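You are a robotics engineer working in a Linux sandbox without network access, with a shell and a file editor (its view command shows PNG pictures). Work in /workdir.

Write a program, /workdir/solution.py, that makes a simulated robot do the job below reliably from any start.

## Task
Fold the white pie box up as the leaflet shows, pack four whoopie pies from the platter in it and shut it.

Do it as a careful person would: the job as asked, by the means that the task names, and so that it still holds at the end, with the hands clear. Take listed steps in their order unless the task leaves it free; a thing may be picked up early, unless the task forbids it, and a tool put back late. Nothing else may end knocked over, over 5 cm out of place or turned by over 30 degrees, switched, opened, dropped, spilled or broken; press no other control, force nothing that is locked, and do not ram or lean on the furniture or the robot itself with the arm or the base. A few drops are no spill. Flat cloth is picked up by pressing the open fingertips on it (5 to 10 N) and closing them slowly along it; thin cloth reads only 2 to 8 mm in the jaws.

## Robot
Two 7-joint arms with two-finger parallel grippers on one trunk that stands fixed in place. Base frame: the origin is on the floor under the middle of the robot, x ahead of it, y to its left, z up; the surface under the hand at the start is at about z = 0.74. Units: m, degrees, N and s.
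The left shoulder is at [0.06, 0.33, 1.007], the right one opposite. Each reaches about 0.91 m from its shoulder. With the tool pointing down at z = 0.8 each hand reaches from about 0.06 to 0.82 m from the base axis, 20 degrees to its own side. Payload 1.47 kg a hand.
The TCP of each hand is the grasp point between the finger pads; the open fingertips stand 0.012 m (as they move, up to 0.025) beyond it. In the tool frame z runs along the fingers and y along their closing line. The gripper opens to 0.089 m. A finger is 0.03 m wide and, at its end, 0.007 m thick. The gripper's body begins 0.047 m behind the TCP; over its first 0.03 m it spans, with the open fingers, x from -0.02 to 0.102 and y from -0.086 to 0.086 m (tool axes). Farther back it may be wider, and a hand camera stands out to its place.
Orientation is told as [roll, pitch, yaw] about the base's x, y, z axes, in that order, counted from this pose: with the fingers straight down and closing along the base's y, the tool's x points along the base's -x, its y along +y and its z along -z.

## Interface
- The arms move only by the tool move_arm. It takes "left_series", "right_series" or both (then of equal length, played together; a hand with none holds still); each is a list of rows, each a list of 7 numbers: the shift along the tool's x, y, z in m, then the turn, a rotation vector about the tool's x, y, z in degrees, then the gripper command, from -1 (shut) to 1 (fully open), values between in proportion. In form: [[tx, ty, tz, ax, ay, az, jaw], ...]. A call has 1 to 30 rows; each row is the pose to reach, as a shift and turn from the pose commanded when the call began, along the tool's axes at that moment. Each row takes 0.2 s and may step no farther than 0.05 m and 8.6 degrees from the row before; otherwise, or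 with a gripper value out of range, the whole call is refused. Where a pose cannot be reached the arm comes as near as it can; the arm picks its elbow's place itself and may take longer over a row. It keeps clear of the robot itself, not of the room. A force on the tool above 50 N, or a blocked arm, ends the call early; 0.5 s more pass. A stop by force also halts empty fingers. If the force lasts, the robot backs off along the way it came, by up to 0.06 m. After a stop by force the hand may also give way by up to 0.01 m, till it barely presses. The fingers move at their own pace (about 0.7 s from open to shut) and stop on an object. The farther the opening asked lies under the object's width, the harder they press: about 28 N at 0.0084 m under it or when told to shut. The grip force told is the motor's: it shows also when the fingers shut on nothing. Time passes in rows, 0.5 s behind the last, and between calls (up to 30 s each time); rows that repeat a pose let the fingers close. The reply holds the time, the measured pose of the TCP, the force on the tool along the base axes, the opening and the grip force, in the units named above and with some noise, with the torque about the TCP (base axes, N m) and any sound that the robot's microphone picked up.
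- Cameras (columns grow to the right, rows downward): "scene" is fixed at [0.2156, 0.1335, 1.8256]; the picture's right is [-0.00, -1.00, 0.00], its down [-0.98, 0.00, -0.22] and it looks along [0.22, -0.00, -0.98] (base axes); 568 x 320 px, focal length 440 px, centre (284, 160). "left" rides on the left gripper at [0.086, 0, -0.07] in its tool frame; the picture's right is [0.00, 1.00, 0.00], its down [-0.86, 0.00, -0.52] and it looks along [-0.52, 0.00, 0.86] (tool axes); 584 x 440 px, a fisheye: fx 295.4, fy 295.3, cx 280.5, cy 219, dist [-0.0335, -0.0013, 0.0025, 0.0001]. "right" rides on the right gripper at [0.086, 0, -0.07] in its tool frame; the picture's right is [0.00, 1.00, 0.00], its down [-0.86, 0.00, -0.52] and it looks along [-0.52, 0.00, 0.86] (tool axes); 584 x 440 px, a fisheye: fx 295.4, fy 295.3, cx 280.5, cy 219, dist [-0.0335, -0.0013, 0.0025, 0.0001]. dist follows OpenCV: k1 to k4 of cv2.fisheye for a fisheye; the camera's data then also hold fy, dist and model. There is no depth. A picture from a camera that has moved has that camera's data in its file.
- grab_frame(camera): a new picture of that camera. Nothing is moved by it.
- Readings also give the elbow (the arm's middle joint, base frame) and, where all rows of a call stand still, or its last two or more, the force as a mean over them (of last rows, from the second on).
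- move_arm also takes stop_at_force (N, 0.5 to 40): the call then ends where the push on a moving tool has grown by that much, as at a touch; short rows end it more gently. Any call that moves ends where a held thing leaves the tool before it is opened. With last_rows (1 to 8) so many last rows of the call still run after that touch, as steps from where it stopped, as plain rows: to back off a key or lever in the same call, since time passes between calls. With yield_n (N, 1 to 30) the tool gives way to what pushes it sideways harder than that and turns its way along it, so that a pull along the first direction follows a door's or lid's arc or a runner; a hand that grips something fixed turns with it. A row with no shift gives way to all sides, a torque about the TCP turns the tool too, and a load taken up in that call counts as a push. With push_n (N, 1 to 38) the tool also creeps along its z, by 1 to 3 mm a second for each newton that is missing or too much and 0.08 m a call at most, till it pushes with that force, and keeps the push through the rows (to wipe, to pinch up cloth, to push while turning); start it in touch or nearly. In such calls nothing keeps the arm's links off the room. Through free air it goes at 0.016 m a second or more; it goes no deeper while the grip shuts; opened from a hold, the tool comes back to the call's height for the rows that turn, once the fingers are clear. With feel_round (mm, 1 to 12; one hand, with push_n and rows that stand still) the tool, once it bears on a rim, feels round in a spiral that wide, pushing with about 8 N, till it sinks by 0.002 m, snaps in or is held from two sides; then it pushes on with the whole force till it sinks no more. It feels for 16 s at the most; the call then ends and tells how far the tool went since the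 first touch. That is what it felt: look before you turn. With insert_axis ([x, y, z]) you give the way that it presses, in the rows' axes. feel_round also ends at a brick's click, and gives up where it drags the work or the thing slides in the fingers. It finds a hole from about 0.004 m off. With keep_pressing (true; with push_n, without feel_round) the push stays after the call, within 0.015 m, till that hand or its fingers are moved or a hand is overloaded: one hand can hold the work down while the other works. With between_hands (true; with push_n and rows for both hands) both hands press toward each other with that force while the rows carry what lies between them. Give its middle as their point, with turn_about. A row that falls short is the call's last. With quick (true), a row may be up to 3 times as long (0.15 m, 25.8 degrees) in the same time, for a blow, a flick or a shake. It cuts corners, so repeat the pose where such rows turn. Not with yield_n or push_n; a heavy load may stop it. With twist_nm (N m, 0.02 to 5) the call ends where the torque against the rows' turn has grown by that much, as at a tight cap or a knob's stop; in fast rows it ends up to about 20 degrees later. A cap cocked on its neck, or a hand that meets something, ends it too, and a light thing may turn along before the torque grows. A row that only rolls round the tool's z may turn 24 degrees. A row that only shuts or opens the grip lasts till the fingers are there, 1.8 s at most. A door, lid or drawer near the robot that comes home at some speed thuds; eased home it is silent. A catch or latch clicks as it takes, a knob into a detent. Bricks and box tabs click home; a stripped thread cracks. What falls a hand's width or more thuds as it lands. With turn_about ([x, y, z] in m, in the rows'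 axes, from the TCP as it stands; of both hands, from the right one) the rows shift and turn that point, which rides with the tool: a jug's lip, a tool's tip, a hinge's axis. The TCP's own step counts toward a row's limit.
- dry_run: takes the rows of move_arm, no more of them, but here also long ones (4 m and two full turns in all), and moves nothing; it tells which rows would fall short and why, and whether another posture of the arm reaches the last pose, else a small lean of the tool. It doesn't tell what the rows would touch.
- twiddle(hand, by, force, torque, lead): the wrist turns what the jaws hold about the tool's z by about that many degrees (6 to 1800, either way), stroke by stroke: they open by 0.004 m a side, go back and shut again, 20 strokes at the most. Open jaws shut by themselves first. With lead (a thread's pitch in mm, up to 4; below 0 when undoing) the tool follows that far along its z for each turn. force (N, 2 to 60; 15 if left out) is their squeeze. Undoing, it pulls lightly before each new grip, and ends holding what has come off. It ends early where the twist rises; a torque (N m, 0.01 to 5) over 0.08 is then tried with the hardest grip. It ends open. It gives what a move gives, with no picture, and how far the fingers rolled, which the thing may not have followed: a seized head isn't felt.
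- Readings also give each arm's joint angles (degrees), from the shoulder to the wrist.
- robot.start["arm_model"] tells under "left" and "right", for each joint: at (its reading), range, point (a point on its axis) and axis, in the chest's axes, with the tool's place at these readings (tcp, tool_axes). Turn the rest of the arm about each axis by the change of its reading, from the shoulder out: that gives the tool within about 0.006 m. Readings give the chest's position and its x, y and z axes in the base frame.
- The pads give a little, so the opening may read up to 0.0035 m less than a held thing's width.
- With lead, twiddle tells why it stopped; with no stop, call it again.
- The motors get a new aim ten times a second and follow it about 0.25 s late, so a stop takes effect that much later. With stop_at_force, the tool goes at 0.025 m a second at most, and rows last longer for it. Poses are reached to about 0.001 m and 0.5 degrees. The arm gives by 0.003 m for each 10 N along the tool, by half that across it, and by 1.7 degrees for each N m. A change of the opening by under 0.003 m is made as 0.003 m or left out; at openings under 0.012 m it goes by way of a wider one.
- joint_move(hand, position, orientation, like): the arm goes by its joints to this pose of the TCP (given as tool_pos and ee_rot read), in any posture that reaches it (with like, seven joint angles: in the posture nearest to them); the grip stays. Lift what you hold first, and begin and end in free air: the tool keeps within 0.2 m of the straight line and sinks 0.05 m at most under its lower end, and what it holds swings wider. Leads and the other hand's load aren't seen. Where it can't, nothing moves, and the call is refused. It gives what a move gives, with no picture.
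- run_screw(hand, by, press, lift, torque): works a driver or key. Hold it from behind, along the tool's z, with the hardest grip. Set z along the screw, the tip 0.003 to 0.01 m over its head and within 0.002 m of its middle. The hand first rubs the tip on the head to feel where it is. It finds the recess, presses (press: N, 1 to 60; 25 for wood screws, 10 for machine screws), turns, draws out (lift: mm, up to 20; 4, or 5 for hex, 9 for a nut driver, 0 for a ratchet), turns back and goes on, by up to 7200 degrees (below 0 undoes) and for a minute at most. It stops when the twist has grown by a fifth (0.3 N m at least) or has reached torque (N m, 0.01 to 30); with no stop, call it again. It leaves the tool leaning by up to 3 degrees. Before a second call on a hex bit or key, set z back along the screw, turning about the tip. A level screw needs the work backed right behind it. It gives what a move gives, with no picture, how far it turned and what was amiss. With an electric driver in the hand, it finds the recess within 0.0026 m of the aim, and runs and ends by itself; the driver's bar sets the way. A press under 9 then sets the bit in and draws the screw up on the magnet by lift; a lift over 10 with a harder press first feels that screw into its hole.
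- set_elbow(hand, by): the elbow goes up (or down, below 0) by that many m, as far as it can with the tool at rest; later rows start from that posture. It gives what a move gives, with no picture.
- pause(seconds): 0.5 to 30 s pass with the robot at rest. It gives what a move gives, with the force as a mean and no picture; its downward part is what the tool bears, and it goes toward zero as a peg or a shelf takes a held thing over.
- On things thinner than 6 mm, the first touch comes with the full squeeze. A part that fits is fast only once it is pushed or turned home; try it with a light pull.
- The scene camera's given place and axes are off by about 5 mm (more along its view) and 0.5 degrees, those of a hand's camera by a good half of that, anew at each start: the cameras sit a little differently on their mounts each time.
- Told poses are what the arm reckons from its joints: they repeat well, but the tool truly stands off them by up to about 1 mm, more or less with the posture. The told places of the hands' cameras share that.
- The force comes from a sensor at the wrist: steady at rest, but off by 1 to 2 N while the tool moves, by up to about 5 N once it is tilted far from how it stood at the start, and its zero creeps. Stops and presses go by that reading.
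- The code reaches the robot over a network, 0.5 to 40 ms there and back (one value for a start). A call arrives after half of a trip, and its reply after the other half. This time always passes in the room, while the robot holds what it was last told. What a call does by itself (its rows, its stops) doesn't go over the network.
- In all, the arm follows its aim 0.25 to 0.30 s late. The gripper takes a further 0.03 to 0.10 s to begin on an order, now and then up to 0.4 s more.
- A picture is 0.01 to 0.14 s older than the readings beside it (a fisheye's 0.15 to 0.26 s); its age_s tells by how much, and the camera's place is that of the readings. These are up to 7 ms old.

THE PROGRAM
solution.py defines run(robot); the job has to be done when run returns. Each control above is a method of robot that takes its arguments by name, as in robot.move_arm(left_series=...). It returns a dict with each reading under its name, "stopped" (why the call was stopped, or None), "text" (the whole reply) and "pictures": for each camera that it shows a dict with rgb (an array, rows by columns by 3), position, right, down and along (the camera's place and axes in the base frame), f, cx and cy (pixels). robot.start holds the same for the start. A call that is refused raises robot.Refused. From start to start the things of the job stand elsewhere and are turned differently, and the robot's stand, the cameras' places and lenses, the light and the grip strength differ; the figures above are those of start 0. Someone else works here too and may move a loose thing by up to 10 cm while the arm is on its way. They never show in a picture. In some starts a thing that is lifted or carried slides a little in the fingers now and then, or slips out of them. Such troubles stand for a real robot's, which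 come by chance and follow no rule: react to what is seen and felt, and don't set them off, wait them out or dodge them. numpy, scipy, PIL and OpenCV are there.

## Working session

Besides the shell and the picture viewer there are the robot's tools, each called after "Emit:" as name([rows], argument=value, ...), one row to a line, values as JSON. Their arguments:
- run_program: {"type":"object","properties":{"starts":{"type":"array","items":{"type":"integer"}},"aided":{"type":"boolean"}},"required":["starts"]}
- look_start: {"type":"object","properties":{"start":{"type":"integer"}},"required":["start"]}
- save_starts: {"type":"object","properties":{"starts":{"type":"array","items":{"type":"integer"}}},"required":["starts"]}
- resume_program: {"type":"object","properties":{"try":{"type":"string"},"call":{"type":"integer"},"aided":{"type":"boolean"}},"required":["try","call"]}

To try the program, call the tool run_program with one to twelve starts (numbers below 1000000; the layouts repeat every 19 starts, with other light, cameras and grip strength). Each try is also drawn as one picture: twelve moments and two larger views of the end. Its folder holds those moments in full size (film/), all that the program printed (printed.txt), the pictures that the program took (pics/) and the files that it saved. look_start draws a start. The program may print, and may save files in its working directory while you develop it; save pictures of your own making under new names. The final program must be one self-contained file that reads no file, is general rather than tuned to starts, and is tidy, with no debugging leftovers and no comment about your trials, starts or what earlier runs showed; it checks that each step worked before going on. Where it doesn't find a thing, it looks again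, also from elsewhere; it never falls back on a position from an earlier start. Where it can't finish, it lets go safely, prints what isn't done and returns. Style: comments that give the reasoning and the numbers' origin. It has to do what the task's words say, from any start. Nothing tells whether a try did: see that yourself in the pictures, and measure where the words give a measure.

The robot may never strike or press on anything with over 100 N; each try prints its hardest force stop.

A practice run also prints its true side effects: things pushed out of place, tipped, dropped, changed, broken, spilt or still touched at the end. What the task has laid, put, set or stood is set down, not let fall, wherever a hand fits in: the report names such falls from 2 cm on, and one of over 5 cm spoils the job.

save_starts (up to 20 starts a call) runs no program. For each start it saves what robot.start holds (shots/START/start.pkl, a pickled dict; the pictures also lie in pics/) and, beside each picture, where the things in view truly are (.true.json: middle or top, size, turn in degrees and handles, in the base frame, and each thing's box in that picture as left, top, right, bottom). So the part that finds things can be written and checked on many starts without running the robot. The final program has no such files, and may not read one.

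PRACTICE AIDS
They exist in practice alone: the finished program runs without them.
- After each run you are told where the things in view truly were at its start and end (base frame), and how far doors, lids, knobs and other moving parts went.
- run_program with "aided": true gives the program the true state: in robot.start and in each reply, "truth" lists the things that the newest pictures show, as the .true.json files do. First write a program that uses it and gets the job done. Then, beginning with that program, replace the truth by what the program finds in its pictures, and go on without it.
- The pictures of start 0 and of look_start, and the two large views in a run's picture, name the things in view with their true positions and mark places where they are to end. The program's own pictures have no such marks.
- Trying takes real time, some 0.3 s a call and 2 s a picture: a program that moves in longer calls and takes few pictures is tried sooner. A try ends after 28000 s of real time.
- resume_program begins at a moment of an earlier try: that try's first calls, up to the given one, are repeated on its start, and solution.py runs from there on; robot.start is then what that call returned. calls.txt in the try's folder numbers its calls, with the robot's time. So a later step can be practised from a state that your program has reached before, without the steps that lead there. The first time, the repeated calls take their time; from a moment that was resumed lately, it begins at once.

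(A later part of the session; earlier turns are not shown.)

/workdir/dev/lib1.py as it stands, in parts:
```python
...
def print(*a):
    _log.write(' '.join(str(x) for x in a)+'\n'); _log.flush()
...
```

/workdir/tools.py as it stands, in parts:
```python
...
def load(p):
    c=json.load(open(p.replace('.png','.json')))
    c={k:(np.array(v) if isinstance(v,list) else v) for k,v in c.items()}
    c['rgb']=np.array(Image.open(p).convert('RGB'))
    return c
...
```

Emit:
run_program(starts=[2,9,17], aided=true)

```text
start 2: the program ran to its end; ended at 29 s after 22 calls; force stops 1, the hardest at 71 N; side effects: pie box roll is still touched; pie box inner is still touched; picture: runs/035_start2/film.png
truly, at the start (base frame, m): white pie box middle [0.391, 0.222, 0.741], turned 20.0 degrees; whoopie pie middle [0.46, -0.125, 0.766], turned -58.0 degrees; white pie box inside top [0.391, 0.224, 0.743], turned 20.0 degrees; whoopie pie middle [0.583, -0.15, 0.766], turned 82.0 degrees; whoopie pie middle [0.505, -0.198, 0.766], turned 12.0 degrees; whoopie pie middle [0.538, -0.077, 0.766], turned 152.0 degrees; platter middle [0.522, -0.137, 0.746], turned -58.0 degrees; white pie box right side middle [0.502, 0.262, 0.741], turned to 0.0 degrees (shut 90.0, open 0.0); white pie box back wall middle [0.35, 0.337, 0.741], turned to -0.0 degrees (shut 90.0, open 0.0); white pie box right back ear middle [0.46, 0.376, 0.741], turned to 0.0 degrees (shut 90.0, open 0.0); leaflet middle [0.687, 0.251, 0.873], turned -88.0 degrees; white pie box front wall middle [0.433, 0.107, 0.741], turned to -0.0 degrees (shut 90.0, open 0.0); white pie box right front ear middle [0.543, 0.147, 0.741], turned to -0.0 degrees (shut 90.0, open 0.0); white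 pie box left side middle [0.281, 0.183, 0.741], turned to 0.0 degrees (shut 90.0, open 0.0); white pie box wall top middle [0.442, 0.08, 0.741], turned to -0.0 degrees (shut 90.0, open 0.0); white pie box left back ear middle [0.24, 0.297, 0.741], turned to 0.0 degrees (shut 90.0, open 0.0)
truly, at the end (base frame, m): white pie box middle [0.392, 0.249, 0.742], turned 11.0 degrees; whoopie pie middle [0.46, -0.125, 0.766], turned -58.0 degrees; white pie box inside top [0.391, 0.25, 0.743], turned 11.0 degrees; whoopie pie middle [0.583, -0.15, 0.766], turned 82.0 degrees; whoopie pie middle [0.505, -0.198, 0.766], turned 12.0 degrees; whoopie pie middle [0.538, -0.077, 0.766], turned 152.0 degrees; white pie box wall top middle [0.42, 0.1, 0.741], turned to -0.1 degrees (shut 90.0, open 0.0); white pie box inner wall middle [0.425, 0.072, 0.742], turned to 0.1 degrees (shut 90.0, open 0.0); white pie box front wall middle [0.414, 0.128, 0.742], turned to -0.0 degrees (shut 90.0, open 0.0); white pie box lid middle [0.347, 0.484, 0.741], turned to 0.0 degrees (shut 90.0, open 0.0); white pie box back wall middle [0.369, 0.369, 0.741], turned to 0.0 degrees (shut 90.0, open 0.0); white pie box right front ear middle [0.529, 0.15, 0.742], turned to 0.0 degrees (shut 90.0, open 0.0); white pie box right lid wing middle [0.452, 0.507, 0.742], turned to 0.1 degrees (shut 90.0, open 0.0); white pie box left lid wing middle [0.241, 0.467, 0.742], turned to 0.1 degrees (shut 90.0, open 0.0); white pie box left front ear middle [0.299, 0.106, 0.742], turned to 0.0 degrees (shut 90.0, open 0.0); white pie box lid flap middle [0.327, 0.594, 0.742], turned to 0.0 degrees (shut 90.0, open 0.0)
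truly, parts that move: white pie box right side turns from 90 (shut) to 0 (open) degrees: 0 at the start, 0 to 0 on the way, 0 at the end; white pie box back wall turns from 90 (shut) to 0 (open) degrees: -0 at the start, -0 to -0 on the way, 0 at the end; white pie box right back ear turns from 90 (shut) to 0 (open) degrees: 0 at the start, 0 to 0 on the way, 0 at the end; white pie box front wall turns from 90 (shut) to 0 (open) degrees: -0 at the start, -0 to -0 on the way, -0 at the end; white pie box right front ear turns from 90 (shut) to 0 (open) degrees: -0 at the start, -0 to -0 on the way, 0 at the end; white pie box left side turns from 90 (shut) to 0 (open) degrees: 0 at the start, 0 to 0 on the way, 0 at the end; white pie box wall top turns from 90 (shut) to 0 (open) degrees: -0 at the start, -0.1 to 0.1 on the way, -0.1 at the end; white pie box left back ear turns from 90 (shut) to 0 (open) degrees: 0 at the start, 0 to 0 on the way, 0 at the end

start 9: the program ran to its end; ended at 210 s after 133 calls; force stops 0; side effects: pie box right side is still touched; picture: runs/035_start9/film.png
truly, at the start (base frame, m): white pie box middle [0.414, 0.171, 0.741], turned -3.0 degrees; whoopie pie middle [0.495, -0.088, 0.766], turned -125.0 degrees; white pie box inside top [0.414, 0.173, 0.743], turned -3.0 degrees; whoopie pie middle [0.586, -0.08, 0.766], turned 165.0 degrees; whoopie pie middle [0.594, -0.165, 0.766], turned 95.0 degrees; whoopie pie middle [0.502, -0.173, 0.766], turned -55.0 degrees; white pie box back wall middle [0.42, 0.293, 0.741], turned to -0.0 degrees (shut 90.0, open 0.0); white pie box left side middle [0.297, 0.178, 0.741], turned to 0.0 degrees (shut 90.0, open 0.0); white pie box right side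 middle [0.531, 0.165, 0.741], turned to 0.0 degrees (shut 90.0, open 0.0); platter middle [0.544, -0.127, 0.746], turned 95.0 degrees; white pie box left back ear middle [0.304, 0.299, 0.741], turned to 0.0 degrees (shut 90.0, open 0.0); white pie box right back ear middle [0.537, 0.287, 0.741], turned to 0.0 degrees (shut 90.0, open 0.0); white pie box front wall middle [0.407, 0.049, 0.741], turned to -0.0 degrees (shut 90.0, open 0.0); white pie box wall top middle [0.405, 0.02, 0.741], turned to -0.0 degrees (shut 90.0, open 0.0); white pie box inner wall middle [0.404, -0.008, 0.741], turned to 0.0 degrees (shut 90.0, open 0.0); white pie box left front ear middle [0.29, 0.055, 0.741], turned to -0.0 degrees (shut 90.0, open 0.0)
truly, at the end (base frame, m): white pie box middle [0.427, 0.252, 0.742], turned -1.0 degrees; whoopie pie middle [0.495, -0.088, 0.766], turned -125.0 degrees; white pie box inside top [0.427, 0.254, 0.744], turned -1.0 degrees; whoopie pie middle [0.586, -0.08, 0.766], turned 165.0 degrees; whoopie pie middle [0.594, -0.165, 0.766], turned 95.0 degrees; whoopie pie middle [0.502, -0.173, 0.766], turned -55.0 degrees; white pie box inner wall middle [0.426, 0.163, 0.771], turned to 107.4 degrees (shut 90.0, open 0.0); white pie box front wall middle [0.426, 0.155, 0.769], turned to 89.7 degrees (shut 90.0, open 0.0); white pie box wall top middle [0.426, 0.159, 0.795], turned to 70.0 degrees (shut 90.0, open 0.0); white pie box right side middle [0.519, 0.251, 0.768], turned to 89.9 degrees (shut 90.0, open 0.0); white pie box right front ear middle [0.489, 0.158, 0.769], turned to 89.6 degrees (shut 90.0, open 0.0); white pie box left front ear middle [0.364, 0.159, 0.769], turned to 89.6 degrees (shut 90.0, open 0.0); white pie box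 right back ear middle [0.521, 0.373, 0.767], turned to -0.9 degrees (shut 90.0, open 0.0); white pie box back wall middle [0.429, 0.374, 0.741], turned to 0.5 degrees (shut 90.0, open 0.0); white pie box left side middle [0.335, 0.253, 0.768], turned to 89.0 degrees (shut 90.0, open 0.0); white pie box left back ear middle [0.336, 0.375, 0.767], turned to -0.7 degrees (shut 90.0, open 0.0)
truly, parts that move: white pie box back wall turns from 90 (shut) to 0 (open) degrees: -0 at the start, -0.1 to 1.8 on the way, 0.5 at the end; white pie box left side turns from 90 (shut) to 0 (open) degrees: 0 at the start, 0 to 141.7 on the way, 89 at the end; white pie box right side turns from 90 (shut) to 0 (open) degrees: 0 at the start, 0 to 141.7 on the way, 89.9 at the end; white pie box left back ear turns from 90 (shut) to 0 (open) degrees: 0 at the start, -14.7 to 0 on the way, -0.7 at the end; white pie box right back ear turns from 90 (shut) to 0 (open) degrees: 0 at the start, -14.7 to 0 on the way, -0.9 at the end; white pie box front wall turns from 90 (shut) to 0 (open) degrees: -0 at the start, -0 to 90.5 on the way, 89.7 at the end; white pie box wall top turns from 90 (shut) to 0 (open) degrees: -0 at the start, -0 to 97.5 on the way, 70 at the end; white pie box inner wall turns from 90 (shut) to 0 (open) degrees: 0 at the start, 0 to 107.4 on the way, 107.4 at the end

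start 17: the program ran to its end; ended at 575 s after 387 calls; force stops 0; side effects: none; picture: runs/035_start17/film.png
truly, at the start (base frame, m): white pie box middle [0.504, 0.289, 0.741], turned -2.0 degrees; whoopie pie middle [0.57, -0.162, 0.766], turned -21.0 degrees; white pie box inside top [0.504, 0.291, 0.743], turned -2.0 degrees; whoopie pie middle [0.572, -0.076, 0.766], turned -91.0 degrees; whoopie pie middle [0.662, -0.164, 0.766], turned 49.0 degrees; whoopie pie middle [0.664, -0.078, 0.766], turned 119.0 degrees; platter middle [0.617, -0.12, 0.746], turned -91.0 degrees; white pie box left front ear middle [0.382, 0.172, 0.741], turned to -0.0 degrees (shut 90.0, open 0.0); white pie box front wall middle [0.499, 0.167, 0.741], turned to -0.0 degrees (shut 90.0, open 0.0); white pie box left side middle [0.387, 0.294, 0.741], turned to 0.0 degrees (shut 90.0, open 0.0); white pie box inner wall middle [0.496, 0.11, 0.741], turned to 0.0 degrees (shut 90.0, open 0.0); white pie box wall top middle [0.498, 0.138, 0.741], turned to -0.0 degrees (shut 90.0, open 0.0); white pie box right front ear middle [0.616, 0.162, 0.741], turned to -0.0 degrees (shut 90.0, open 0.0); white pie box left back ear middle [0.392, 0.416, 0.741], turned to 0.0 degrees (shut 90.0, open 0.0); white pie box right side middle [0.621, 0.285, 0.741], turned to 0.0 degrees (shut 90.0, open 0.0); white pie box back wall middle [0.509, 0.412, 0.741], turned to -0.0 degrees (shut 90.0, open 0.0)
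truly, at the end (base frame, m): white pie box middle [0.48, 0.127, 0.741], turned 0.0 degrees; white pie box inside top [0.48, 0.128, 0.743], turned 0.0 degrees; white pie box wall top middle [0.479, 0.033, 0.793], turned to 87.6 degrees (shut 90.0, open 0.0); white pie box lid middle [0.48, 0.134, 0.792], turned to 92.9 degrees (shut 90.0, open 0.0); white pie box lid flap middle [0.479, 0.041, 0.77], turned to 86.8 degrees (shut 90.0, open 0.0); white pie box inner wall middle [0.479, 0.037, 0.768], turned to 91.6 degrees (shut 90.0, open 0.0); white pie box front wall middle [0.479, 0.03, 0.767], turned to 89.4 degrees (shut 90.0, open 0.0); white pie box left front ear middle [0.417, 0.033, 0.767], turned to 89.6 degrees (shut 90.0, open 0.0); white pie box back wall middle [0.48, 0.224, 0.767], turned to 87.6 degrees (shut 90.0, open 0.0); white pie box left back ear middle [0.416, 0.22, 0.767], turned to 89.5 degrees (shut 90.0, open 0.0); white pie box left lid wing middle [0.393, 0.131, 0.772], turned to 92.0 degrees (shut 90.0, open 0.0); white pie box right lid wing middle [0.567, 0.13, 0.772], turned to 90.1 degrees (shut 90.0, open 0.0); white pie box left side middle [0.388, 0.127, 0.767], turned to 89.3 degrees (shut 90.0, open 0.0); white pie box right side middle [0.571, 0.127, 0.767], turned to 89.3 degrees (shut 90.0, open 0.0); platter middle [0.617, -0.12, 0.746], turned -91.0 degrees; leaflet middle [0.806, 0.223, 0.873], turned -98.0 degrees
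truly, parts that move: white pie box left front ear turns from 90 (shut) to 0 (open) degrees: -0 at the start, -11.3 to 145.4 on the way, 89.6 at the end; white pie box front wall turns from 90 (shut) to 0 (open) degrees: -0 at the start, -0 to 90.6 on the way, 89.4 at the end; white pie box left side turns from 90 (shut) to 0 (open) degrees: 0 at the start, 0 to 140 on the way, 89.3 at the end; white pie box inner wall turns from 90 (shut) to 0 (open) degrees: 0 at the start, 0 to 108.9 on the way, 91.6 at the end; white pie box wall top turns from 90 (shut) to 0 (open) degrees: -0 at the start, -0 to 96.8 on the way, 87.6 at the end; white pie box right front ear turns from 90 (shut) to 0 (open) degrees: -0 at the start, -15.8 to 143 on the way, 89.6 at the end; white pie box left back ear turns from 90 (shut) to 0 (open) degrees: 0 at the start, -11.2 to 150 on the way, 89.5 at the end; white pie box right side turns from 90 (shut) to 0 (open) degrees: 0 at the start, 0 to 141.9 on the way, 89.3 at the end
```

```bash
cd /workdir; for d in $(ls -d runs/* | tail -3); do echo $d; grep -v "^     #" $d/log.txt | cut -c1-330; done
```

```text
runs/035_start17
#10 SURVEY q 1.0 [503.6 290.1  -2.2] err [-0.3  0.7  0.1] {} clicks 0 pies [(84.0, -449.0, 26.0), (83.0, -363.0, 26.0), (176.0, -448.0, 26.0), (175.0, -362.0, 26.0)]
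   mounts {'left': array([-0.9,  0.6, -4. ,  0. , -0.2,  0.1]), 'right': array([-0.5,  0.9,  3.8, -0. ,  0.1,  0.1])}
== raise_side -1 call 10
== slide_blank call 10 6 [485. 240.  -4.]
#21 LOOK q 0.99 [488.8 247.3  -3.6] err [0.4 0.6 0.2] {} clicks 0 pies 
#41 LOOK q 0.99 [489.8 248.5  -3.7] err [0.2 0.2 0.1] {'near side': (80, 79.7)} clicks 0 pies 
== raise_side 1 call 41
#61 LOOK q 0.98 [489.4 248.7  -3.6] err [0.  0.5 0.2] {'far side': (79, 80.8)} clicks 0 pies 
== fold_ears front (-1, 1) call 61
#81 LOOK q 0.99 [489.5 248.5  -3.6] err [0.1 0.3 0.2] {'near side': (79, 75.5), 'near front ear': (86, 81.6), 'far front ear': (85, 80.2)} clicks 0 pies 
== raise_front call 81
#99 LOOK q 0.98 [489.  249.2  -3.6] err [ 0.   0.8 -0.1] {'front wall': (40, 39.5)} clicks 0 pies 
== roll_front call 99
   >> 119 ['stopped in row 3 (right hand): the held thing left the tool; the commanded pose is now the measured one']
   >> 137 ['heard: click, click']
#145 LOOK q 0.98 [488.3 248.1  -3.6] err [-0.7  0.5 -0.1] {'front wall': (90, 89.4), 'wall top': (85, 88.6), 'inner wall': (94, 90.6), 'near side': (90, 89.1), 'near front ear': (90, 89.6), 'far side': (88, 89.1), 'far front ear': (90, 89.6)} clicks 2 pies 
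== slide_tray call 145 12 [480. 130.   0.]
#156 LOOK q 0.96 [478.9 131.3  -0.1] err [-0.5  0.9  0.2] {} clicks 2 pies 
== fold_ears back (-1, 1) call 156
#176 LOOK q 0.96 [480.2 132.1  -0. ] err [ 0.4  0.9 -0. ] {'near back ear': (86, 84.5), 'far back ear': (81, 83.5)} clicks 2 pies 
== crease_wing -1 call 176
#200 LOOK q 0.96 [481.1 131.5  -0.2] err [0.7 0.9 0.1] {'near wing': (90, 92.6)} clicks 2 pies 
== crease_wing 1 call 200
#221 LOOK q 0.95 [480.5 131.1  -0. ] err [ 0.5  0.8 -0. ] {'far wing': (92, 93.3)} clicks 2 pies 
== crease_flap call 221
#241 LOOK q 0.95 [479.9 131.3  -0.1] err [ 0.   1.  -0.1] {'flap': (48, None)} clicks 2 pies 
== raise_lid call 241
   >> 252 ['the left wrist leant on something, up to 5 N']
#262 LOOK q 0.9 [480.  131.8   0.1] err [0.  1.4 0.1] {'back wall': (33, 33.0)} clicks 2 pies [(89.0, -294.0, 26.0), (92.0, -208.0, 26.0), (181.0, -296.0, 26.0), (183.0, -210.0, 26.0)]
== pack call 262
   pie [572. -76. 766.]
   pie [572. -76. 766.]
#283 LOOK q 0.92 [480.1 131.6   0.1] err [0.1 1.3 0.1] {} clicks 2 pies [(37.0, 35.0, 17.0), (90.0, -294.0, 26.0), (182.0, -296.0, 26.0), (184.0, -210.0, 26.0)]
   pie [664. -78. 766.]
   pie [664. -78. 766.]
#304 LOOK q 0.9 [479.4 131.8  -0. ] err [-0.6  1.5 -0. ] {} clicks 2 pies [(38.0, 35.0, 17.0), (-34.0, 36.0, 17.0), (183.0, -296.0, 26.0), (91.0, -294.0, 26.0)]
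   pie [ 570. -162.  766.]
   pie [ 570. -162.  766.]
#325 LOOK q 0.9 [479.9 131.7   0. ] err [-0.1  1.4  0. ] {} clicks 2 pies [(37.0, 35.0, 17.0), (-35.0, 36.0, 17.0), (37.0, -37.0, 17.0), (182.0, -296.0, 26.0)]
   pie [ 662. -164.  766.]
   pie [ 662. -164.  766.]
#346 LOOK q 0.92 [479.9 132.    0. ] err [-0.1  1.6  0. ] {} clicks 2 pies [(37.0, 35.0, 17.0), (-35.0, 36.0, 17.0), (37.0, -37.0, 17.0), (-35.0, -37.0, 17.0)]
#350 LOOK q 0.91 [479.9 131.9   0. ] err [-0.1  1.6  0. ] {} clicks 2 pies [(37.0, 35.0, 17.0), (-35.0, 36.0, 17.0), (37.0, -37.0, 17.0), (-35.0, -37.0, 17.0)]
== shut call 350
#387 LOOK q 0.94 [479.7 127.   -0.2] err [0.  0.3 0.1] {'back wall': (89, 87.6), 'lid': (88, 92.9), 'flap': (87, 86.8), 'near back ear': (90, 89.5), 'far back ear': (90, 89.5)} clicks 2 pies [(37.0, 36.0, 17.0), (-35.0, 37.0, 17.0), (37.0, -36.0, 17.0), (-36.0, -36.0, 17.0)]
END 387 575.1 {'wall top': 87.6, 'lid': 92.9, 'flap': 86.8, 'inner wall': 91.6, 'front wall': 89.4, 'near front ear': 89.6, 'far front ear': 89.6, 'back wall': 87.6, 'far back ear': 89.5, 'near back ear': 89.5}
runs/035_start2
   >> 8 ['right hand out of reach, approached as far as the arm can: row 2 (row 2: joint 1 at its end (1 is at the shoulder); short by 0.018 m and 0.0 degrees)']
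#10 SURVEY q 0.93 [391.3 223.   20. ] err [0.  1.  0.3] {} clicks 0 pies [(-55.0, -350.0, 26.0), (52.0, -416.0, 26.0), (-37.0, -434.0, 26.0), (35.0, -332.0, 26.0)]
   mounts {'left': array([ 2.6,  1.7, -5.9, -0. , -0.2,  0.3]), 'right': array([-0.4,  2.9,  3.5,  0.2, -0. , -0.1])}
== raise_side -1 call 10
== slide_blank call 10 10 [390. 260.   0.]
   >> 16 ['right hand out of reach, approached as far as the arm can: row 9 (row 9: joint 1 at its end (1 is at the shoulder); short by 0.007 m and 2.0 degrees)']
   >> 17 ['right hand out of reach, approached as far as the arm can: row 4 (row 4: joint 1 at its end (1 is at the shoulder); short by 0.035 m and 0.0 degrees)']
#21 LOOK q 0.99 [390.5 248.7  11.1] err [0.6 1.7 0.4] {} clicks 0 pies 
== slide_blank call 21 6 [385. 270.   0.]
   >> 22 ['stopped in row 5 (right hand): the force on the tool passed its limit at 71 N (the readings are from after the stop); the commanded pose is now the measured one']
Traceback (most recent call last):
  File "solution.py", line 1151, in run
    try: job.run()
         ~~~~~~~^^
  File "solution.py", line 1062, in run
    self.look(step())
              ~~~~^^
  File "solution.py", line 1073, in <lambda>
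    return [lambda: self.raise_side(NEAR), lambda: self.raise_side(FAR),
                    ~~~~~~~~~~~~~~~^^^^^^
  File "solution.py", line 1146, in f
    return orig(self, *a, **k)
  File "solution.py", line 837, in raise_side
    self.make_room([name], ['far side', 'front ears', 'front wall'], 260)
    ~~~~~~~~~~~~~~^^^^^^^^^^^^^^^^^^^^^^^^^^^^^^^^^^^^^^^^^^^^^^^^^^^^^^^
  File "solution.py", line 793, in make_room
    (self.slide_tray if self.box.folds['inner wall'] else self.slide_blank)(way)
    ~~~~~~~~~~~~~~~~~~~~~~~~~~~~~~~~~~~~~~~~~~~~~~~~~~~~~~~~~~~~~~~~~~~~~~~^^^^^
  File "solution.py", line 1146, in f
    return orig(self, *a, **k)
  File "solution.py", line 805, in slide_blank
    arms.go_both({hand: [pose(box, hand, 80)] for hand in spots}, wait=1)
    ~~~~~~~~~~~~^^^^^^^^^^^^^^^^^^^^^^^^^^^^^^^^^^^^^^^^^^^^^^^^^^^^^^^^^
  File "solution.py", line 582, in go_both
    return self.play({hand: path + path[-1:] * wait for hand, path in paths.items()}, **options)
           ~~~~~~~~~^^^^^^^^^^^^^^^^^^^^^^^^^^^^^^^^^^^^^^^^^^^^^^^^^^^^^^^^^^^^^^^^^^^^^^^^^^^^
  File "solution.py", line 553, in play
    raise Trouble(why)
<run_path>.Trouble: stopped in row 5 (right hand): the force on the tool passed its limit at 71 N (the readings are from after the stop); the commanded pose is now the measured one

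END 22 28.6 {'wall top': -0.1, 'inner wall': 0.1, 'front wall': -0.0, 'lid': 0.0, 'back wall': 0.0, 'far front ear': 0.0, 'far wing': 0.1, 'near wing': 0.1, 'near front ear': 0.0, 'flap': 0.0}
runs/035_start9
#10 SURVEY q 1.0 [413.6 170.9  -3.6] err [-0.  -0.4 -0.3] {} clicks 0 pies [(97.0, -253.0, 26.0), (188.0, -240.0, 26.0), (201.0, -324.0, 26.0), (110.0, -338.0, 26.0)]
   mounts {'left': array([-0.8,  3.5, -1.5, -0. ,  0.2, -0.5]), 'right': array([-1.9, -0.9,  0.9, -0.2, -0. , -0.4])}
== raise_side -1 call 10
== slide_blank call 10 10 [430. 260.   0.]
#21 LOOK q 1.0 [427.5 250.   -1. ] err [-0.5 -0.3 -0.4] {} clicks 0 pies 
#41 LOOK q 0.99 [428.4 251.7  -0.9] err [-0.4 -0.3 -0.3] {'near side': (81, 80.7)} clicks 0 pies 
== raise_side 1 call 41
#61 LOOK q 0.99 [427.3 251.8  -0.8] err [-0.3 -0.2 -0.4] {'far side': (80, 80.7)} clicks 0 pies 
== fold_ears front (-1, 1) call 61
#81 LOOK q 0.97 [427.2 251.7  -0.8] err [-0.2 -0.3 -0.3] {'near side': (80, 76.4), 'near front ear': (90, 81.7), 'far front ear': (85, 79.9)} clicks 0 pies 
== raise_front call 81
#99 LOOK q 0.98 [427.2 252.   -0.8] err [-0.2  0.1 -0.5] {'front wall': (42, 40.2)} clicks 0 pies 
== roll_front call 99
   >> 119 ['stopped in row 3 (right hand): the held thing left the tool; the commanded pose is now the measured one']
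   >> 122 ['stopped in row 4 (right hand): the held thing left the tool; the commanded pose is now the measured one']
Traceback (most recent call last):
  File "solution.py", line 1151, in run
    try: job.run()
         ~~~~~~~^^
  File "solution.py", line 1062, in run
    self.look(step())
              ~~~~^^
  File "solution.py", line 1146, in f
    return orig(self, *a, **k)
  File "solution.py", line 929, in roll_front
    raise Trouble('the inner wall did not close on the front wall')
<run_path>.Trouble: the inner wall did not close on the front wall

END 133 210.4 {'inner wall': 107.4, 'front wall': 89.7, 'wall top': 70.0, 'far side': 89.9, 'far front ear': 89.6, 'near front ear': 89.6, 'far back ear': -0.9, 'back wall': 0.5, 'near side': 89.0, 'near back ear': -0.7}
```

View /workdir/runs/035_start17/film.png

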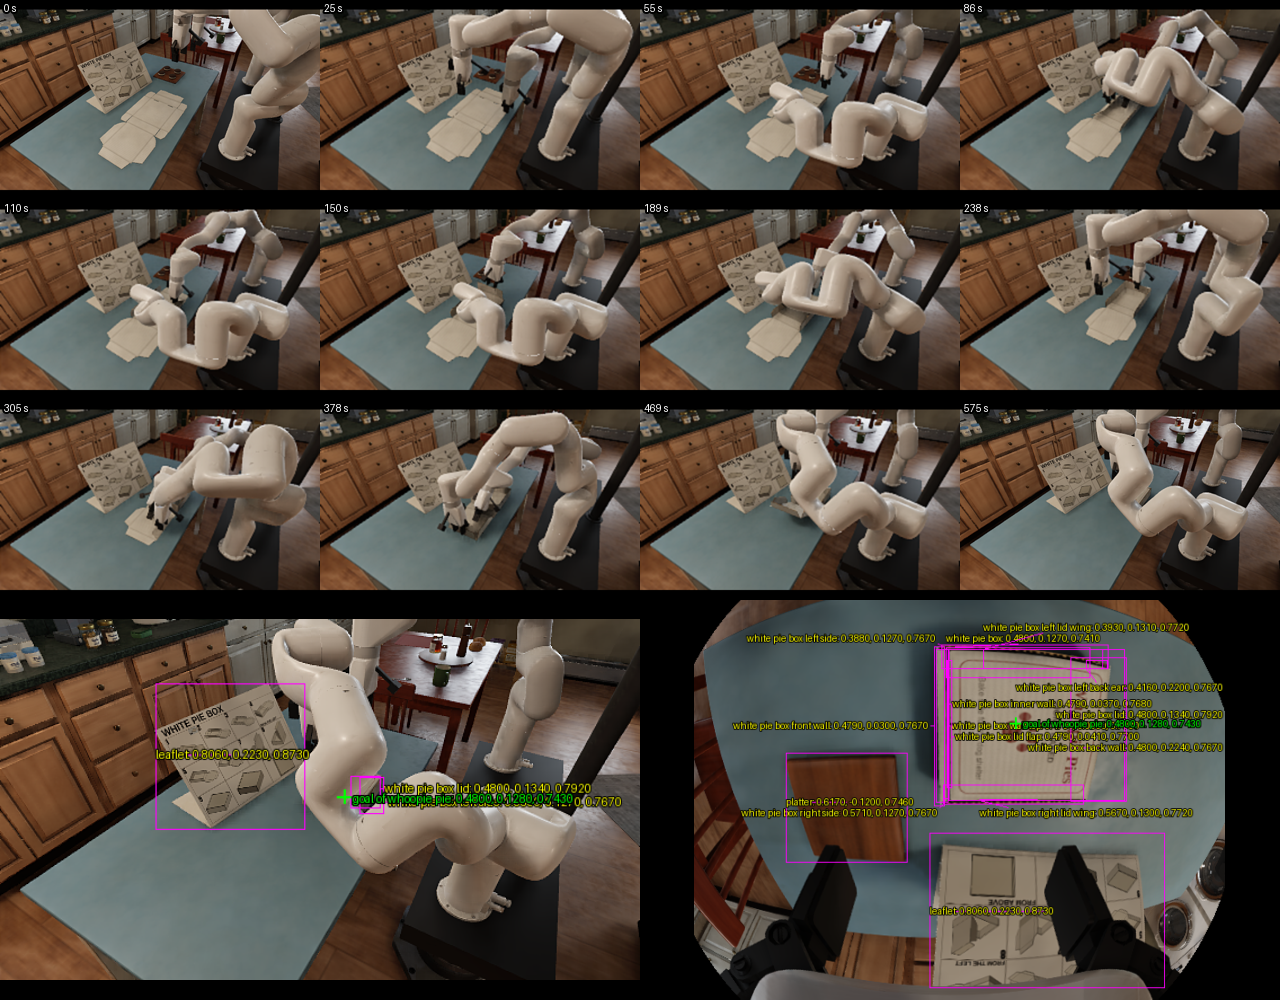

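View /workdir/runs/035_start2/film.png

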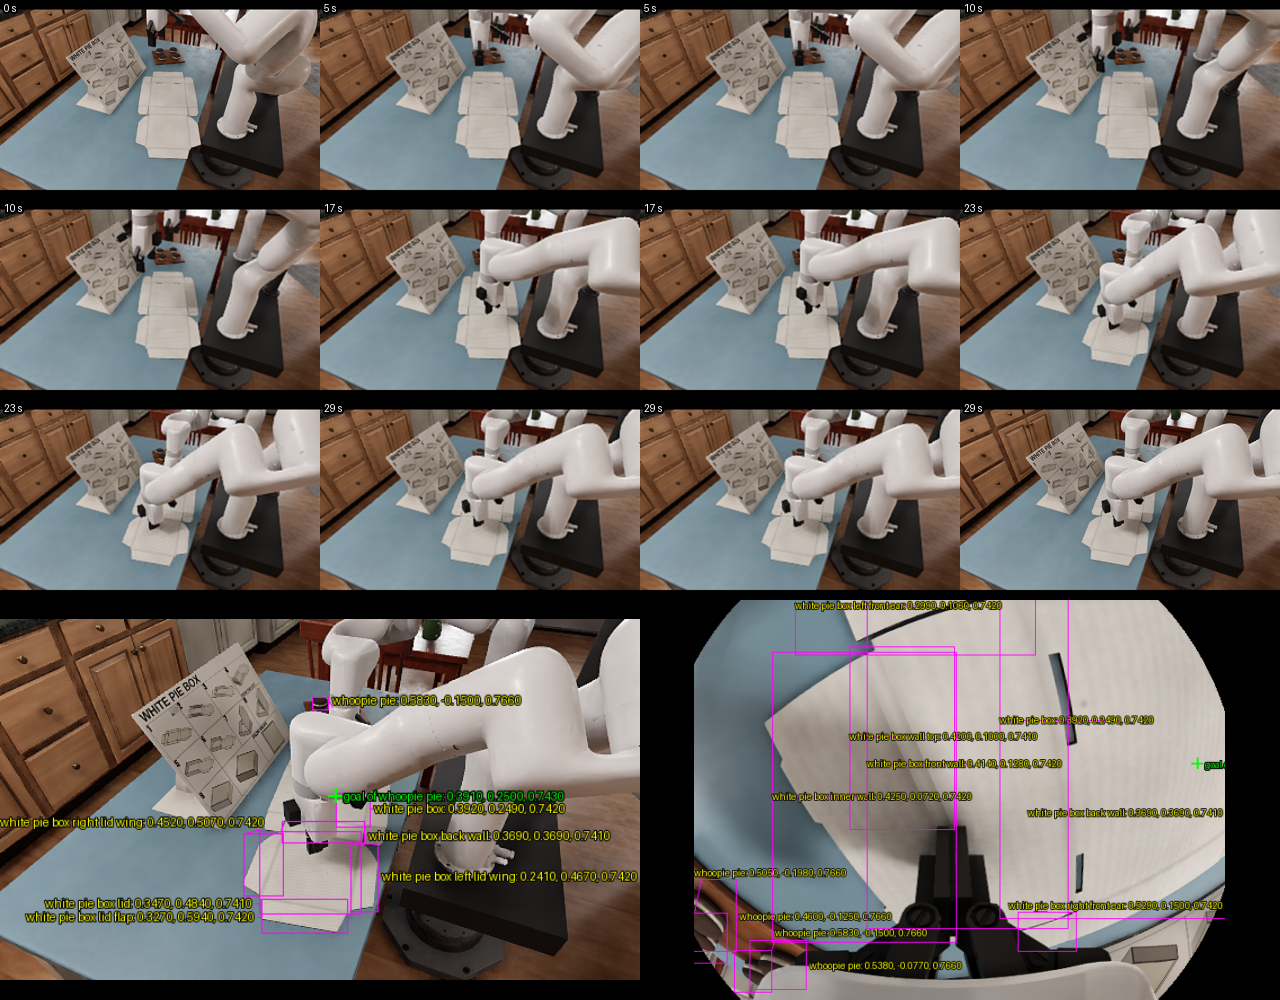

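```bash
cd /workdir; grep "^     #" runs/035_start2/log.txt | cut -c1-250; python - <<'E'
import pickle
for s in range(19):
    d=pickle.load(open(f'shots/{s}/start.pkl','rb'))
    print(s,d['left_tool_pos'],d['left_joint angles'],d['right_tool_pos'],d['right_joint angles'],d['left_ee_rot'],d['right_ee_rot'])
E
sed -n '/== roll_front/,$p' runs/035_start9/log.txt | grep "^     #" | cut -c1-220
```

```text
     #11 t17 slide_blank:805<make_room:793 | l [ -0.4 209.6  80.4] F[-0.1 -0.4  0.1] w0.0 g16 | r [ -13.5 -137.7   80.1] F[0.2 0.2 0.1] w0.0 g19 {'X': 391.0, 'Y': 222.0, 'Z': 741.0, 'yaw': 20.0}
     #13 t18 slide_blank:807<make_room:793 | l [ -0.1 209.8  12.4] F[-0.   0.2  0. ] w0.0 g15 | r [ -13.4 -137.5   11.8] F[-0.3  0.3  0.1] w0.0 g19 
     #14 t19 slide_blank:808<make_room:793 | l [ -0.3 209.6   3.2] F[-0.3  0.   1.7] w0.0 g20 
     #15 t21 slide_blank:808<make_room:793 | r [ -12.9 -137.     3. ] F[-0.4  0.5  0.6] w0.0 g19 
     #16 t23 slide_blank:817<make_room:793 | l [ 65.6 231.    2.8] F[-4.5 -2.2  8.2] w0.0 g19 | r [-21.  -97.9   2.7] F[ 2.3 -1.2  8.5] w0.0 g18 {'Y': 247.0, 'yaw': 11.0}
     #22 t29 slide_blank:805<make_room:793 | l [  2.8 220.8  34.5] F[0.4 0.  1. ] w0.0 g20 | r [   3.1 -150.9    2.7] F[-1.2  0.1  3.8] w0.0 g20 {'Y': 249.0}
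0 [0.4415, 0.1368, 1.0363] [44.0, -10.2, -15.7, 116.1, -2.9, 73.9, -150.7] [0.4133, -0.2078, 1.0192] [79.2, -33.4, -48.3, 127.2, -24.9, 77.6, -138.3] [0.1, 0.1, 0.0] [0.0, 0.0, 0.1]
1 [0.4406, 0.1413, 1.0274] [40.3, -10.6, -12.8, 118.0, -2.5, 72.3, -151.5] [0.4365, -0.1555, 1.0538] [86.0, -22.2, -51.3, 115.4, -17.5, 79.3, -139.7] [0.0, 0.0, 0.0] [0.0, -0.1, -0.1]
2 [0.4371, 0.2594, 1.0493] [85.0, -40.4, -54.4, 120.2, -32.1, 86.7, -139.8] [0.5497, -0.3301, 0.9662] [104.0, -31.5, -90.7, 110.7, -33.3, 72.1, -155.5] [0.1, -0.2, 0.0] [0.0, 0.0, 0.0]
3 [0.5275, 0.0833, 1.0303] [5.4, 10.7, 24.9, 94.6, -4.5, 75.8, -148.9] [0.4007, -0.3642, 1.0647] [-57.4, -36.2, 37.7, 125.2, 21.3, 85.2, 152.7] [-0.1, 0.0, 0.1] [0.0, 0.0, 0.0]
4 [0.4825, 0.2271, 0.9753] [93.8, -25.4, -71.1, 121.7, -25.7, 69.2, -145.5] [0.5678, -0.2869, 0.9999] [114.7, -38.5, -89.2, 101.3, -39.0, 81.6, -147.6] [0.0, 0.1, 0.1] [0.0, 0.0, 0.0]
5 [0.4364, 0.1531, 0.9915] [39.4, -11.4, -13.3, 124.7, -2.7, 66.5, -152.4] [0.4288, -0.1739, 1.0294] [82.2, -25.4, -49.7, 121.6, -19.6, 76.3, -139.8] [-0.1, 0.1, 0.2] [0.1, 0.0, 0.1]
6 [0.3714, 0.1244, 1.0793] [60.9, -22.3, -22.1, 118.7, -8.3, 82.2, -138.5] [0.4192, -0.1966, 1.0758] [81.0, -30.3, -46.3, 116.9, -21.5, 85.3, -139.3] [0.0, 0.0, 0.1] [0.0, -0.1, 0.0]
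7 [0.4615, 0.032, 1.0007] [23.6, 4.8, 13.6, 105.8, -1.2, 69.5, -142.5] [0.3836, -0.3284, 1.0635] [59.1, -44.3, -39.9, 127.6, -26.6, 89.3, -151.7] [0.0, 0.0, 0.0] [0.0, 0.0, 0.2]
8 [0.5784, 0.2197, 0.9798] [-22.1, 13.6, 38.0, 101.1, -9.0, 68.3, -161.6] [0.4453, -0.2307, 1.0091] [93.0, -41.0, -61.1, 123.3, -35.5, 81.5, -134.8] [0.0, 0.0, 0.0] [0.0, 0.1, 0.0]
9 [0.412, 0.2107, 1.0337] [38.0, -21.7, -16.3, 126.5, -6.2, 74.5, -155.5] [0.415, -0.2047, 1.0294] [79.6, -32.6, -47.9, 125.4, -24.1, 78.9, -138.5] [0.0, 0.0, 0.1] [0.0, 0.0, 0.0]
10 [0.4621, 0.0249, 1.0491] [25.2, 5.0, 12.6, 97.6, -1.2, 77.5, -142.0] [0.4156, -0.3931, 1.0626] [-60.2, -31.5, 38.4, 123.1, 19.1, 82.8, 151.4] [0.0, 0.0, -0.1] [-0.1, -0.2, -0.1]
11 [0.4388, 0.1469, 1.0266] [40.1, -11.4, -13.1, 118.9, -2.7, 72.3, -151.8] [0.5819, -0.2283, 0.9807] [-52.7, 41.1, 85.2, 98.0, -41.6, 80.9, -141.1] [0.0, 0.0, 0.1] [-0.1, 0.0, 0.1]
12 [0.3868, 0.0602, 1.0767] [36.9, -10.7, 2.4, 110.4, 0.5, 80.2, -140.9] [0.4525, -0.4542, 1.0257] [-78.1, -22.7, 51.9, 120.2, 18.3, 75.0, 146.8] [-0.1, -0.1, 0.0] [0.0, 0.0, -0.2]
13 [0.43, 0.1705, 1.0482] [39.7, -15.3, -14.4, 118.9, -3.9, 76.0, -153.2] [0.4097, -0.2154, 1.0813] [80.0, -34.5, -45.1, 118.1, -23.7, 88.0, -138.7] [0.0, 0.0, 0.0] [0.0, 0.0, 0.0]
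14 [0.4333, 0.1624, 1.0418] [39.8, -14.0, -13.9, 118.8, -3.4, 74.8, -152.8] [0.4162, -0.2021, 1.0563] [80.4, -32.0, -46.8, 120.8, -23.0, 82.9, -138.7] [0.0, 0.0, 0.0] [-0.1, 0.0, 0.0]
15 [0.4933, 0.1869, 0.9725] [16.4, -2.7, 1.8, 119.1, 0.1, 63.5, -161.7] [0.4214, -0.1893, 1.0461] [82.5, -29.8, -48.8, 120.8, -22.2, 80.7, -138.6] [0.0, -0.1, 0.1] [0.0, 0.1, 0.2]
16 [0.4322, 0.1659, 1.0474] [39.8, -14.5, -14.1, 118.3, -3.6, 75.8, -153.0] [0.4298, -0.1724, 1.0751] [84.0, -25.3, -48.8, 113.9, -18.9, 83.7, -139.7] [0.1, 0.0, 0.0] [0.0, 0.0, -0.1]
17 [0.4147, 0.2052, 1.0824] [53.7, -23.0, -27.5, 117.7, -10.4, 83.0, -150.7] [0.4457, -0.1244, 1.0037] [42.0, -7.6, -13.2, 119.0, -1.9, 68.5, -150.4] [-0.1, 0.0, 0.0] [0.0, 0.0, 0.1]
18 [0.4295, 0.1725, 1.0154] [39.1, -15.1, -14.3, 124.1, -4.0, 70.6, -153.4] [0.4356, -0.1573, 1.0221] [83.1, -21.2, -50.7, 120.5, -16.9, 73.9, -140.7] [0.1, 0.0, 0.0] [0.0, 0.0, -0.1]
     #100 t159 roll_front:900<run:1062 | l [ -1.6 169.2 254.7] F[-0.3 -0.1  0.2] w88.9 g0 
     #101 t161 pinch:775<roll_front:901 | l [ 96.4  35.5 100.4] F[-0.7  1.7 -0.6] w43.6 g0 
     #103 t162 pinch:777<roll_front:901 | l [97.3 34.9 22.2] F[-0.9  1.3 -0.4] w43.6 g0 
     #104 t163 pinch:778<roll_front:901 | l [91.9 35.1 21.7] F[-0.6  1.1 -0.4] w19.6 g0 {'X': 425.0}
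     #105 t165 pinch:779<roll_front:901 | l [91.9 35.3 22. ] F[-0.9  1.5 -0.6] w2.9 g25 {'far side': 89.8, 'far front ear': 86.1, 'front wall': 38.7, 'X': 428.0}
     #106 t167 roll_front:904<run:1062 | l [91.7 35.1 21.9] F[-1.1  1.5 -0.6] w2.9 g25 | r [   0.4 -198.2   50.5] F[0.  0.  0.2] w0.0 g22 
     #107 t169 roll_front:905<run:1062 | l [91.8 35.1 21.9] F[-0.8  2.3 -0.8] w2.9 g25 | r [   0.6 -112.2   95.6] F[ 0.2 -1.  -0.3] w0.0 g22 {'inner wall': 3.8, 'wall top': 4.5, 'front wall': 80.4, 'near front ear': 86.8
     #108 t175 roll_front:907<run:1062 | l [91.9 36.5 22.2] F[-0.4  4.5 -0.5] w3.3 g25 | r [  0.2 -51.9  53.7] F[-0.7 -1.1  5.3] w0.0 g23 {'inner wall': 11.7, 'wall top': 83.0, 'front wall': 90.5, 'near front ear': 104.5
     #109 t178 roll_front:909<run:1062 | l [91.7 35.1 22. ] F[-0.8  1.4 -0.5] w2.9 g25 | r [  -0.1 -154.7   71.4] F[0.1 0.3 0.1] w0.0 g22 {'inner wall': 1.5, 'wall top': 43.6, 'front wall': 50.0, 'near front ear': 81.7, 
     #110 t180 roll_front:911<run:1062 | l [91.7 35.1 21.9] F[-0.9  1.4 -0.7] w2.9 g25 | r [   0.4 -171.    49.6] F[-0.1  0.   0.5] w62.0 g0 
     #111 t182 roll_front:913<run:1062 | l [91.7 35.3 21.9] F[-1.   1.5 -0.8] w2.9 g25 | r [   0.7 -143.3   60.5] F[-0.3 -0.4  0.5] w62.0 g0 {'front wall': 56.5}
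     #112 t183 roll_front:913<run:1062 | l [91.8 35.3 22. ] F[-0.7  1.7 -0.5] w2.9 g25 | r [   0.7 -126.7   63.2] F[-0.2 -0.5  0.8] w62.0 g0 {'wall top': 46.3, 'front wall': 65.8, 'near front ear': 83.7}
     #113 t184 roll_front:913<run:1062 | l [91.7 35.2 21.9] F[-0.8  1.6 -0.6] w2.9 g25 | r [   0.1 -111.6   62.7] F[-0.1 -0.7  0.5] w62.0 g0 {'wall top': 49.2, 'front wall': 74.1, 'far front ear': 88.7, 'near front ear':
     #114 t185 roll_front:913<run:1062 | l [91.7 35.3 22. ] F[-0.9  2.1 -0.4] w2.9 g25 | r [  0.5 -95.   57.5] F[ 0.2 -0.6  1.2] w62.0 g0 {'wall top': 55.2, 'front wall': 82.0, 'near front ear': 88.4}
     #115 t187 roll_front:913<run:1062 | l [91.6 35.3 22. ] F[-1.3  2.  -0.3] w2.9 g25 | r [  0.5 -83.1  50. ] F[ 0.4 -0.7  2.2] w62.5 g1 {'wall top': 61.8, 'inner wall': 4.9, 'front wall': 89.4, 'near front ear': 101.7}
     #116 t188 roll_front:916<run:1062 | l [91.6 35.4 21.9] F[-1.4  2.7 -0.5] w2.9 g25 | r [ -0.2 -74.6  36.8] F[ 0.3 -0.9  3.2] w56.8 g1 {'wall top': 81.3, 'inner wall': 9.1, 'near front ear': 105.6, 'near side': 87.9}
     #117 t189 roll_front:916<run:1062 | l [91.6 35.4 21.9] F[-1.2  2.7 -0.3] w2.9 g25 | r [ -0.5 -74.7  31.3] F[ 0.5 -0.7  3.9] w53.2 g2 {'wall top': 90.8, 'near front ear': 103.1, 'near side': 91.5}
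     #118 t190 roll_front:916<run:1062 | l [91.5 35.5 21.9] F[-1.5  3.2 -0.4] w2.9 g25 | r [ -0.5 -75.2  29.6] F[-0.9 -2.2  8.8] w48.0 g4 {'wall top': 83.9, 'inner wall': 26.9}
     #119 t192 roll_front:916<run:1062 | l [91.9 34.8 22. ] F[-0.8  2.8 -0.5] w3.3 g25 | r [ -0.1 -79.2  22.2] F[ 0.5 -0.7  4.1] w38.5 g1 {'wall top': 95.0, 'inner wall': 35.5, 'near front ear': 91.5}
     #120 t193 roll_front:916<run:1062 | l [91.9 34.9 21.9] F[-1.   1.9 -0.6] w3.3 g25 | r [ -0.1 -79.3  21.5] F[-0.1 -0.3  4.2] w38.1 g1 
     #121 t194 roll_front:916<run:1062 | l [91.8 34.9 21.9] F[-0.9  2.2 -0.6] w2.9 g25 | r [ -0.5 -83.2  18. ] F[0.5 0.1 3.9] w29.3 g2 {'wall top': 97.4, 'inner wall': 49.7}
     #122 t195 roll_front:918<run:1062 | l [91.6 34.8 21.9] F[-1.   1.6 -0.5] w2.9 g25 | r [  0.3 -83.1  11. ] F[-0.2 -0.2  1.1] w29.3 g3 {'inner wall': 55.2, 'near front ear': 89.6}
     #123 t196 roll_front:918<run:1062 | l [91.7 35.2 21.9] F[-0.9  2.1 -0.5] w2.9 g24 | r [  0.5 -82.6  10.9] F[-0.9 -1.8  5.3] w29.7 g3 
     #124 t197 roll_front:919<run:1062 | l [91.9 35.  21.9] F[-0.   2.5 -0.6] w2.9 g25 | r [  0.7 -85.    9.7] F[-0.   0.3  4.7] w25.5 g10 {'inner wall': 61.0}
     #125 t199 squeeze:898<roll_front:921 | l [91.8 35.4 22. ] F[ 0.3  3.5 -0.4] w2.9 g25 | r [  0.8 -84.9   9.7] F[-1.4 -3.4  6.3] w24.4 g24 {'inner wall': 64.0}
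     #126 t200 squeeze:898<roll_front:921 | l [91.4 34.8 22.1] F[-0.7  2.4 -0.5] w2.9 g26 | r [  0.3 -85.8   9.9] F[-0.1 -1.   1. ] w24.4 g23 {'wall top': 95.1}
     #127 t201 squeeze:898<roll_front:921 | l [91.8 35.3 22.4] F[-1.6  3.1  0.8] w3.3 g25 | r [ -0.2 -85.8  11.6] F[ 0.4 -1.2 -1.3] w22.4 g24 {'inner wall': 73.9, 'wall top': 88.9, 'near side': 89.9, 'Z': 743.0}
     #128 t203 squeeze:898<roll_front:921 | l [92.  35.3 23. ] F[-1.3  4.2  2.5] w3.3 g25 | r [  0.2 -86.8  13.8] F[ 0.5 -2.3 -3.4] w20.5 g24 {'inner wall': 81.3, 'wall top': 84.0}
     #129 t205 squeeze:898<roll_front:921 | l [91.6 35.2 23.9] F[-2.1  4.3  4.2] w3.3 g25 | r [ -0.1 -87.8  16.7] F[ 1.  -2.1 -4.4] w18.7 g20 {'inner wall': 87.9, 'wall top': 79.7, 'back wall': 1.8, 'Z': 746.0}
     #130 t206 squeeze:898<roll_front:925 | l [92.  35.4 22.7] F[-1.   3.6  2.2] w3.3 g25 | r [  0.3 -87.8  13. ] F[-0.2 -2.7 -0.1] w18.7 g19 {'Z': 743.0}
     #131 t208 squeeze:898<roll_front:925 | l [92.  36.  22.1] F[0.  3.7 1.2] w3.3 g25 | r [  0.4 -87.2  11.3] F[-0.5 -2.9  2. ] w18.5 g28 {'inner wall': 89.6, 'Y': 254.0}
     #132 t209 squeeze:898<roll_front:925 | l [91.9 37.  21.7] F[-0.1  4.7  0.3] w3.3 g25 | r [  0.4 -89.   10.3] F[-1.2 -5.4  4.1] w12.3 g18 {'inner wall': 106.1, 'wall top': 69.7, 'back wall': -0.0, 'Z': 741.0}
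     #133 t210 roll_front:927<run:1062 | l [91.2 34.5 22.2] F[-0.8  2.   1.7] w2.9 g25 | r [ -0.2 -88.3   8.3] F[-0.1 -1.   1. ] w40.0 g0 {'Y': 252.0}
```

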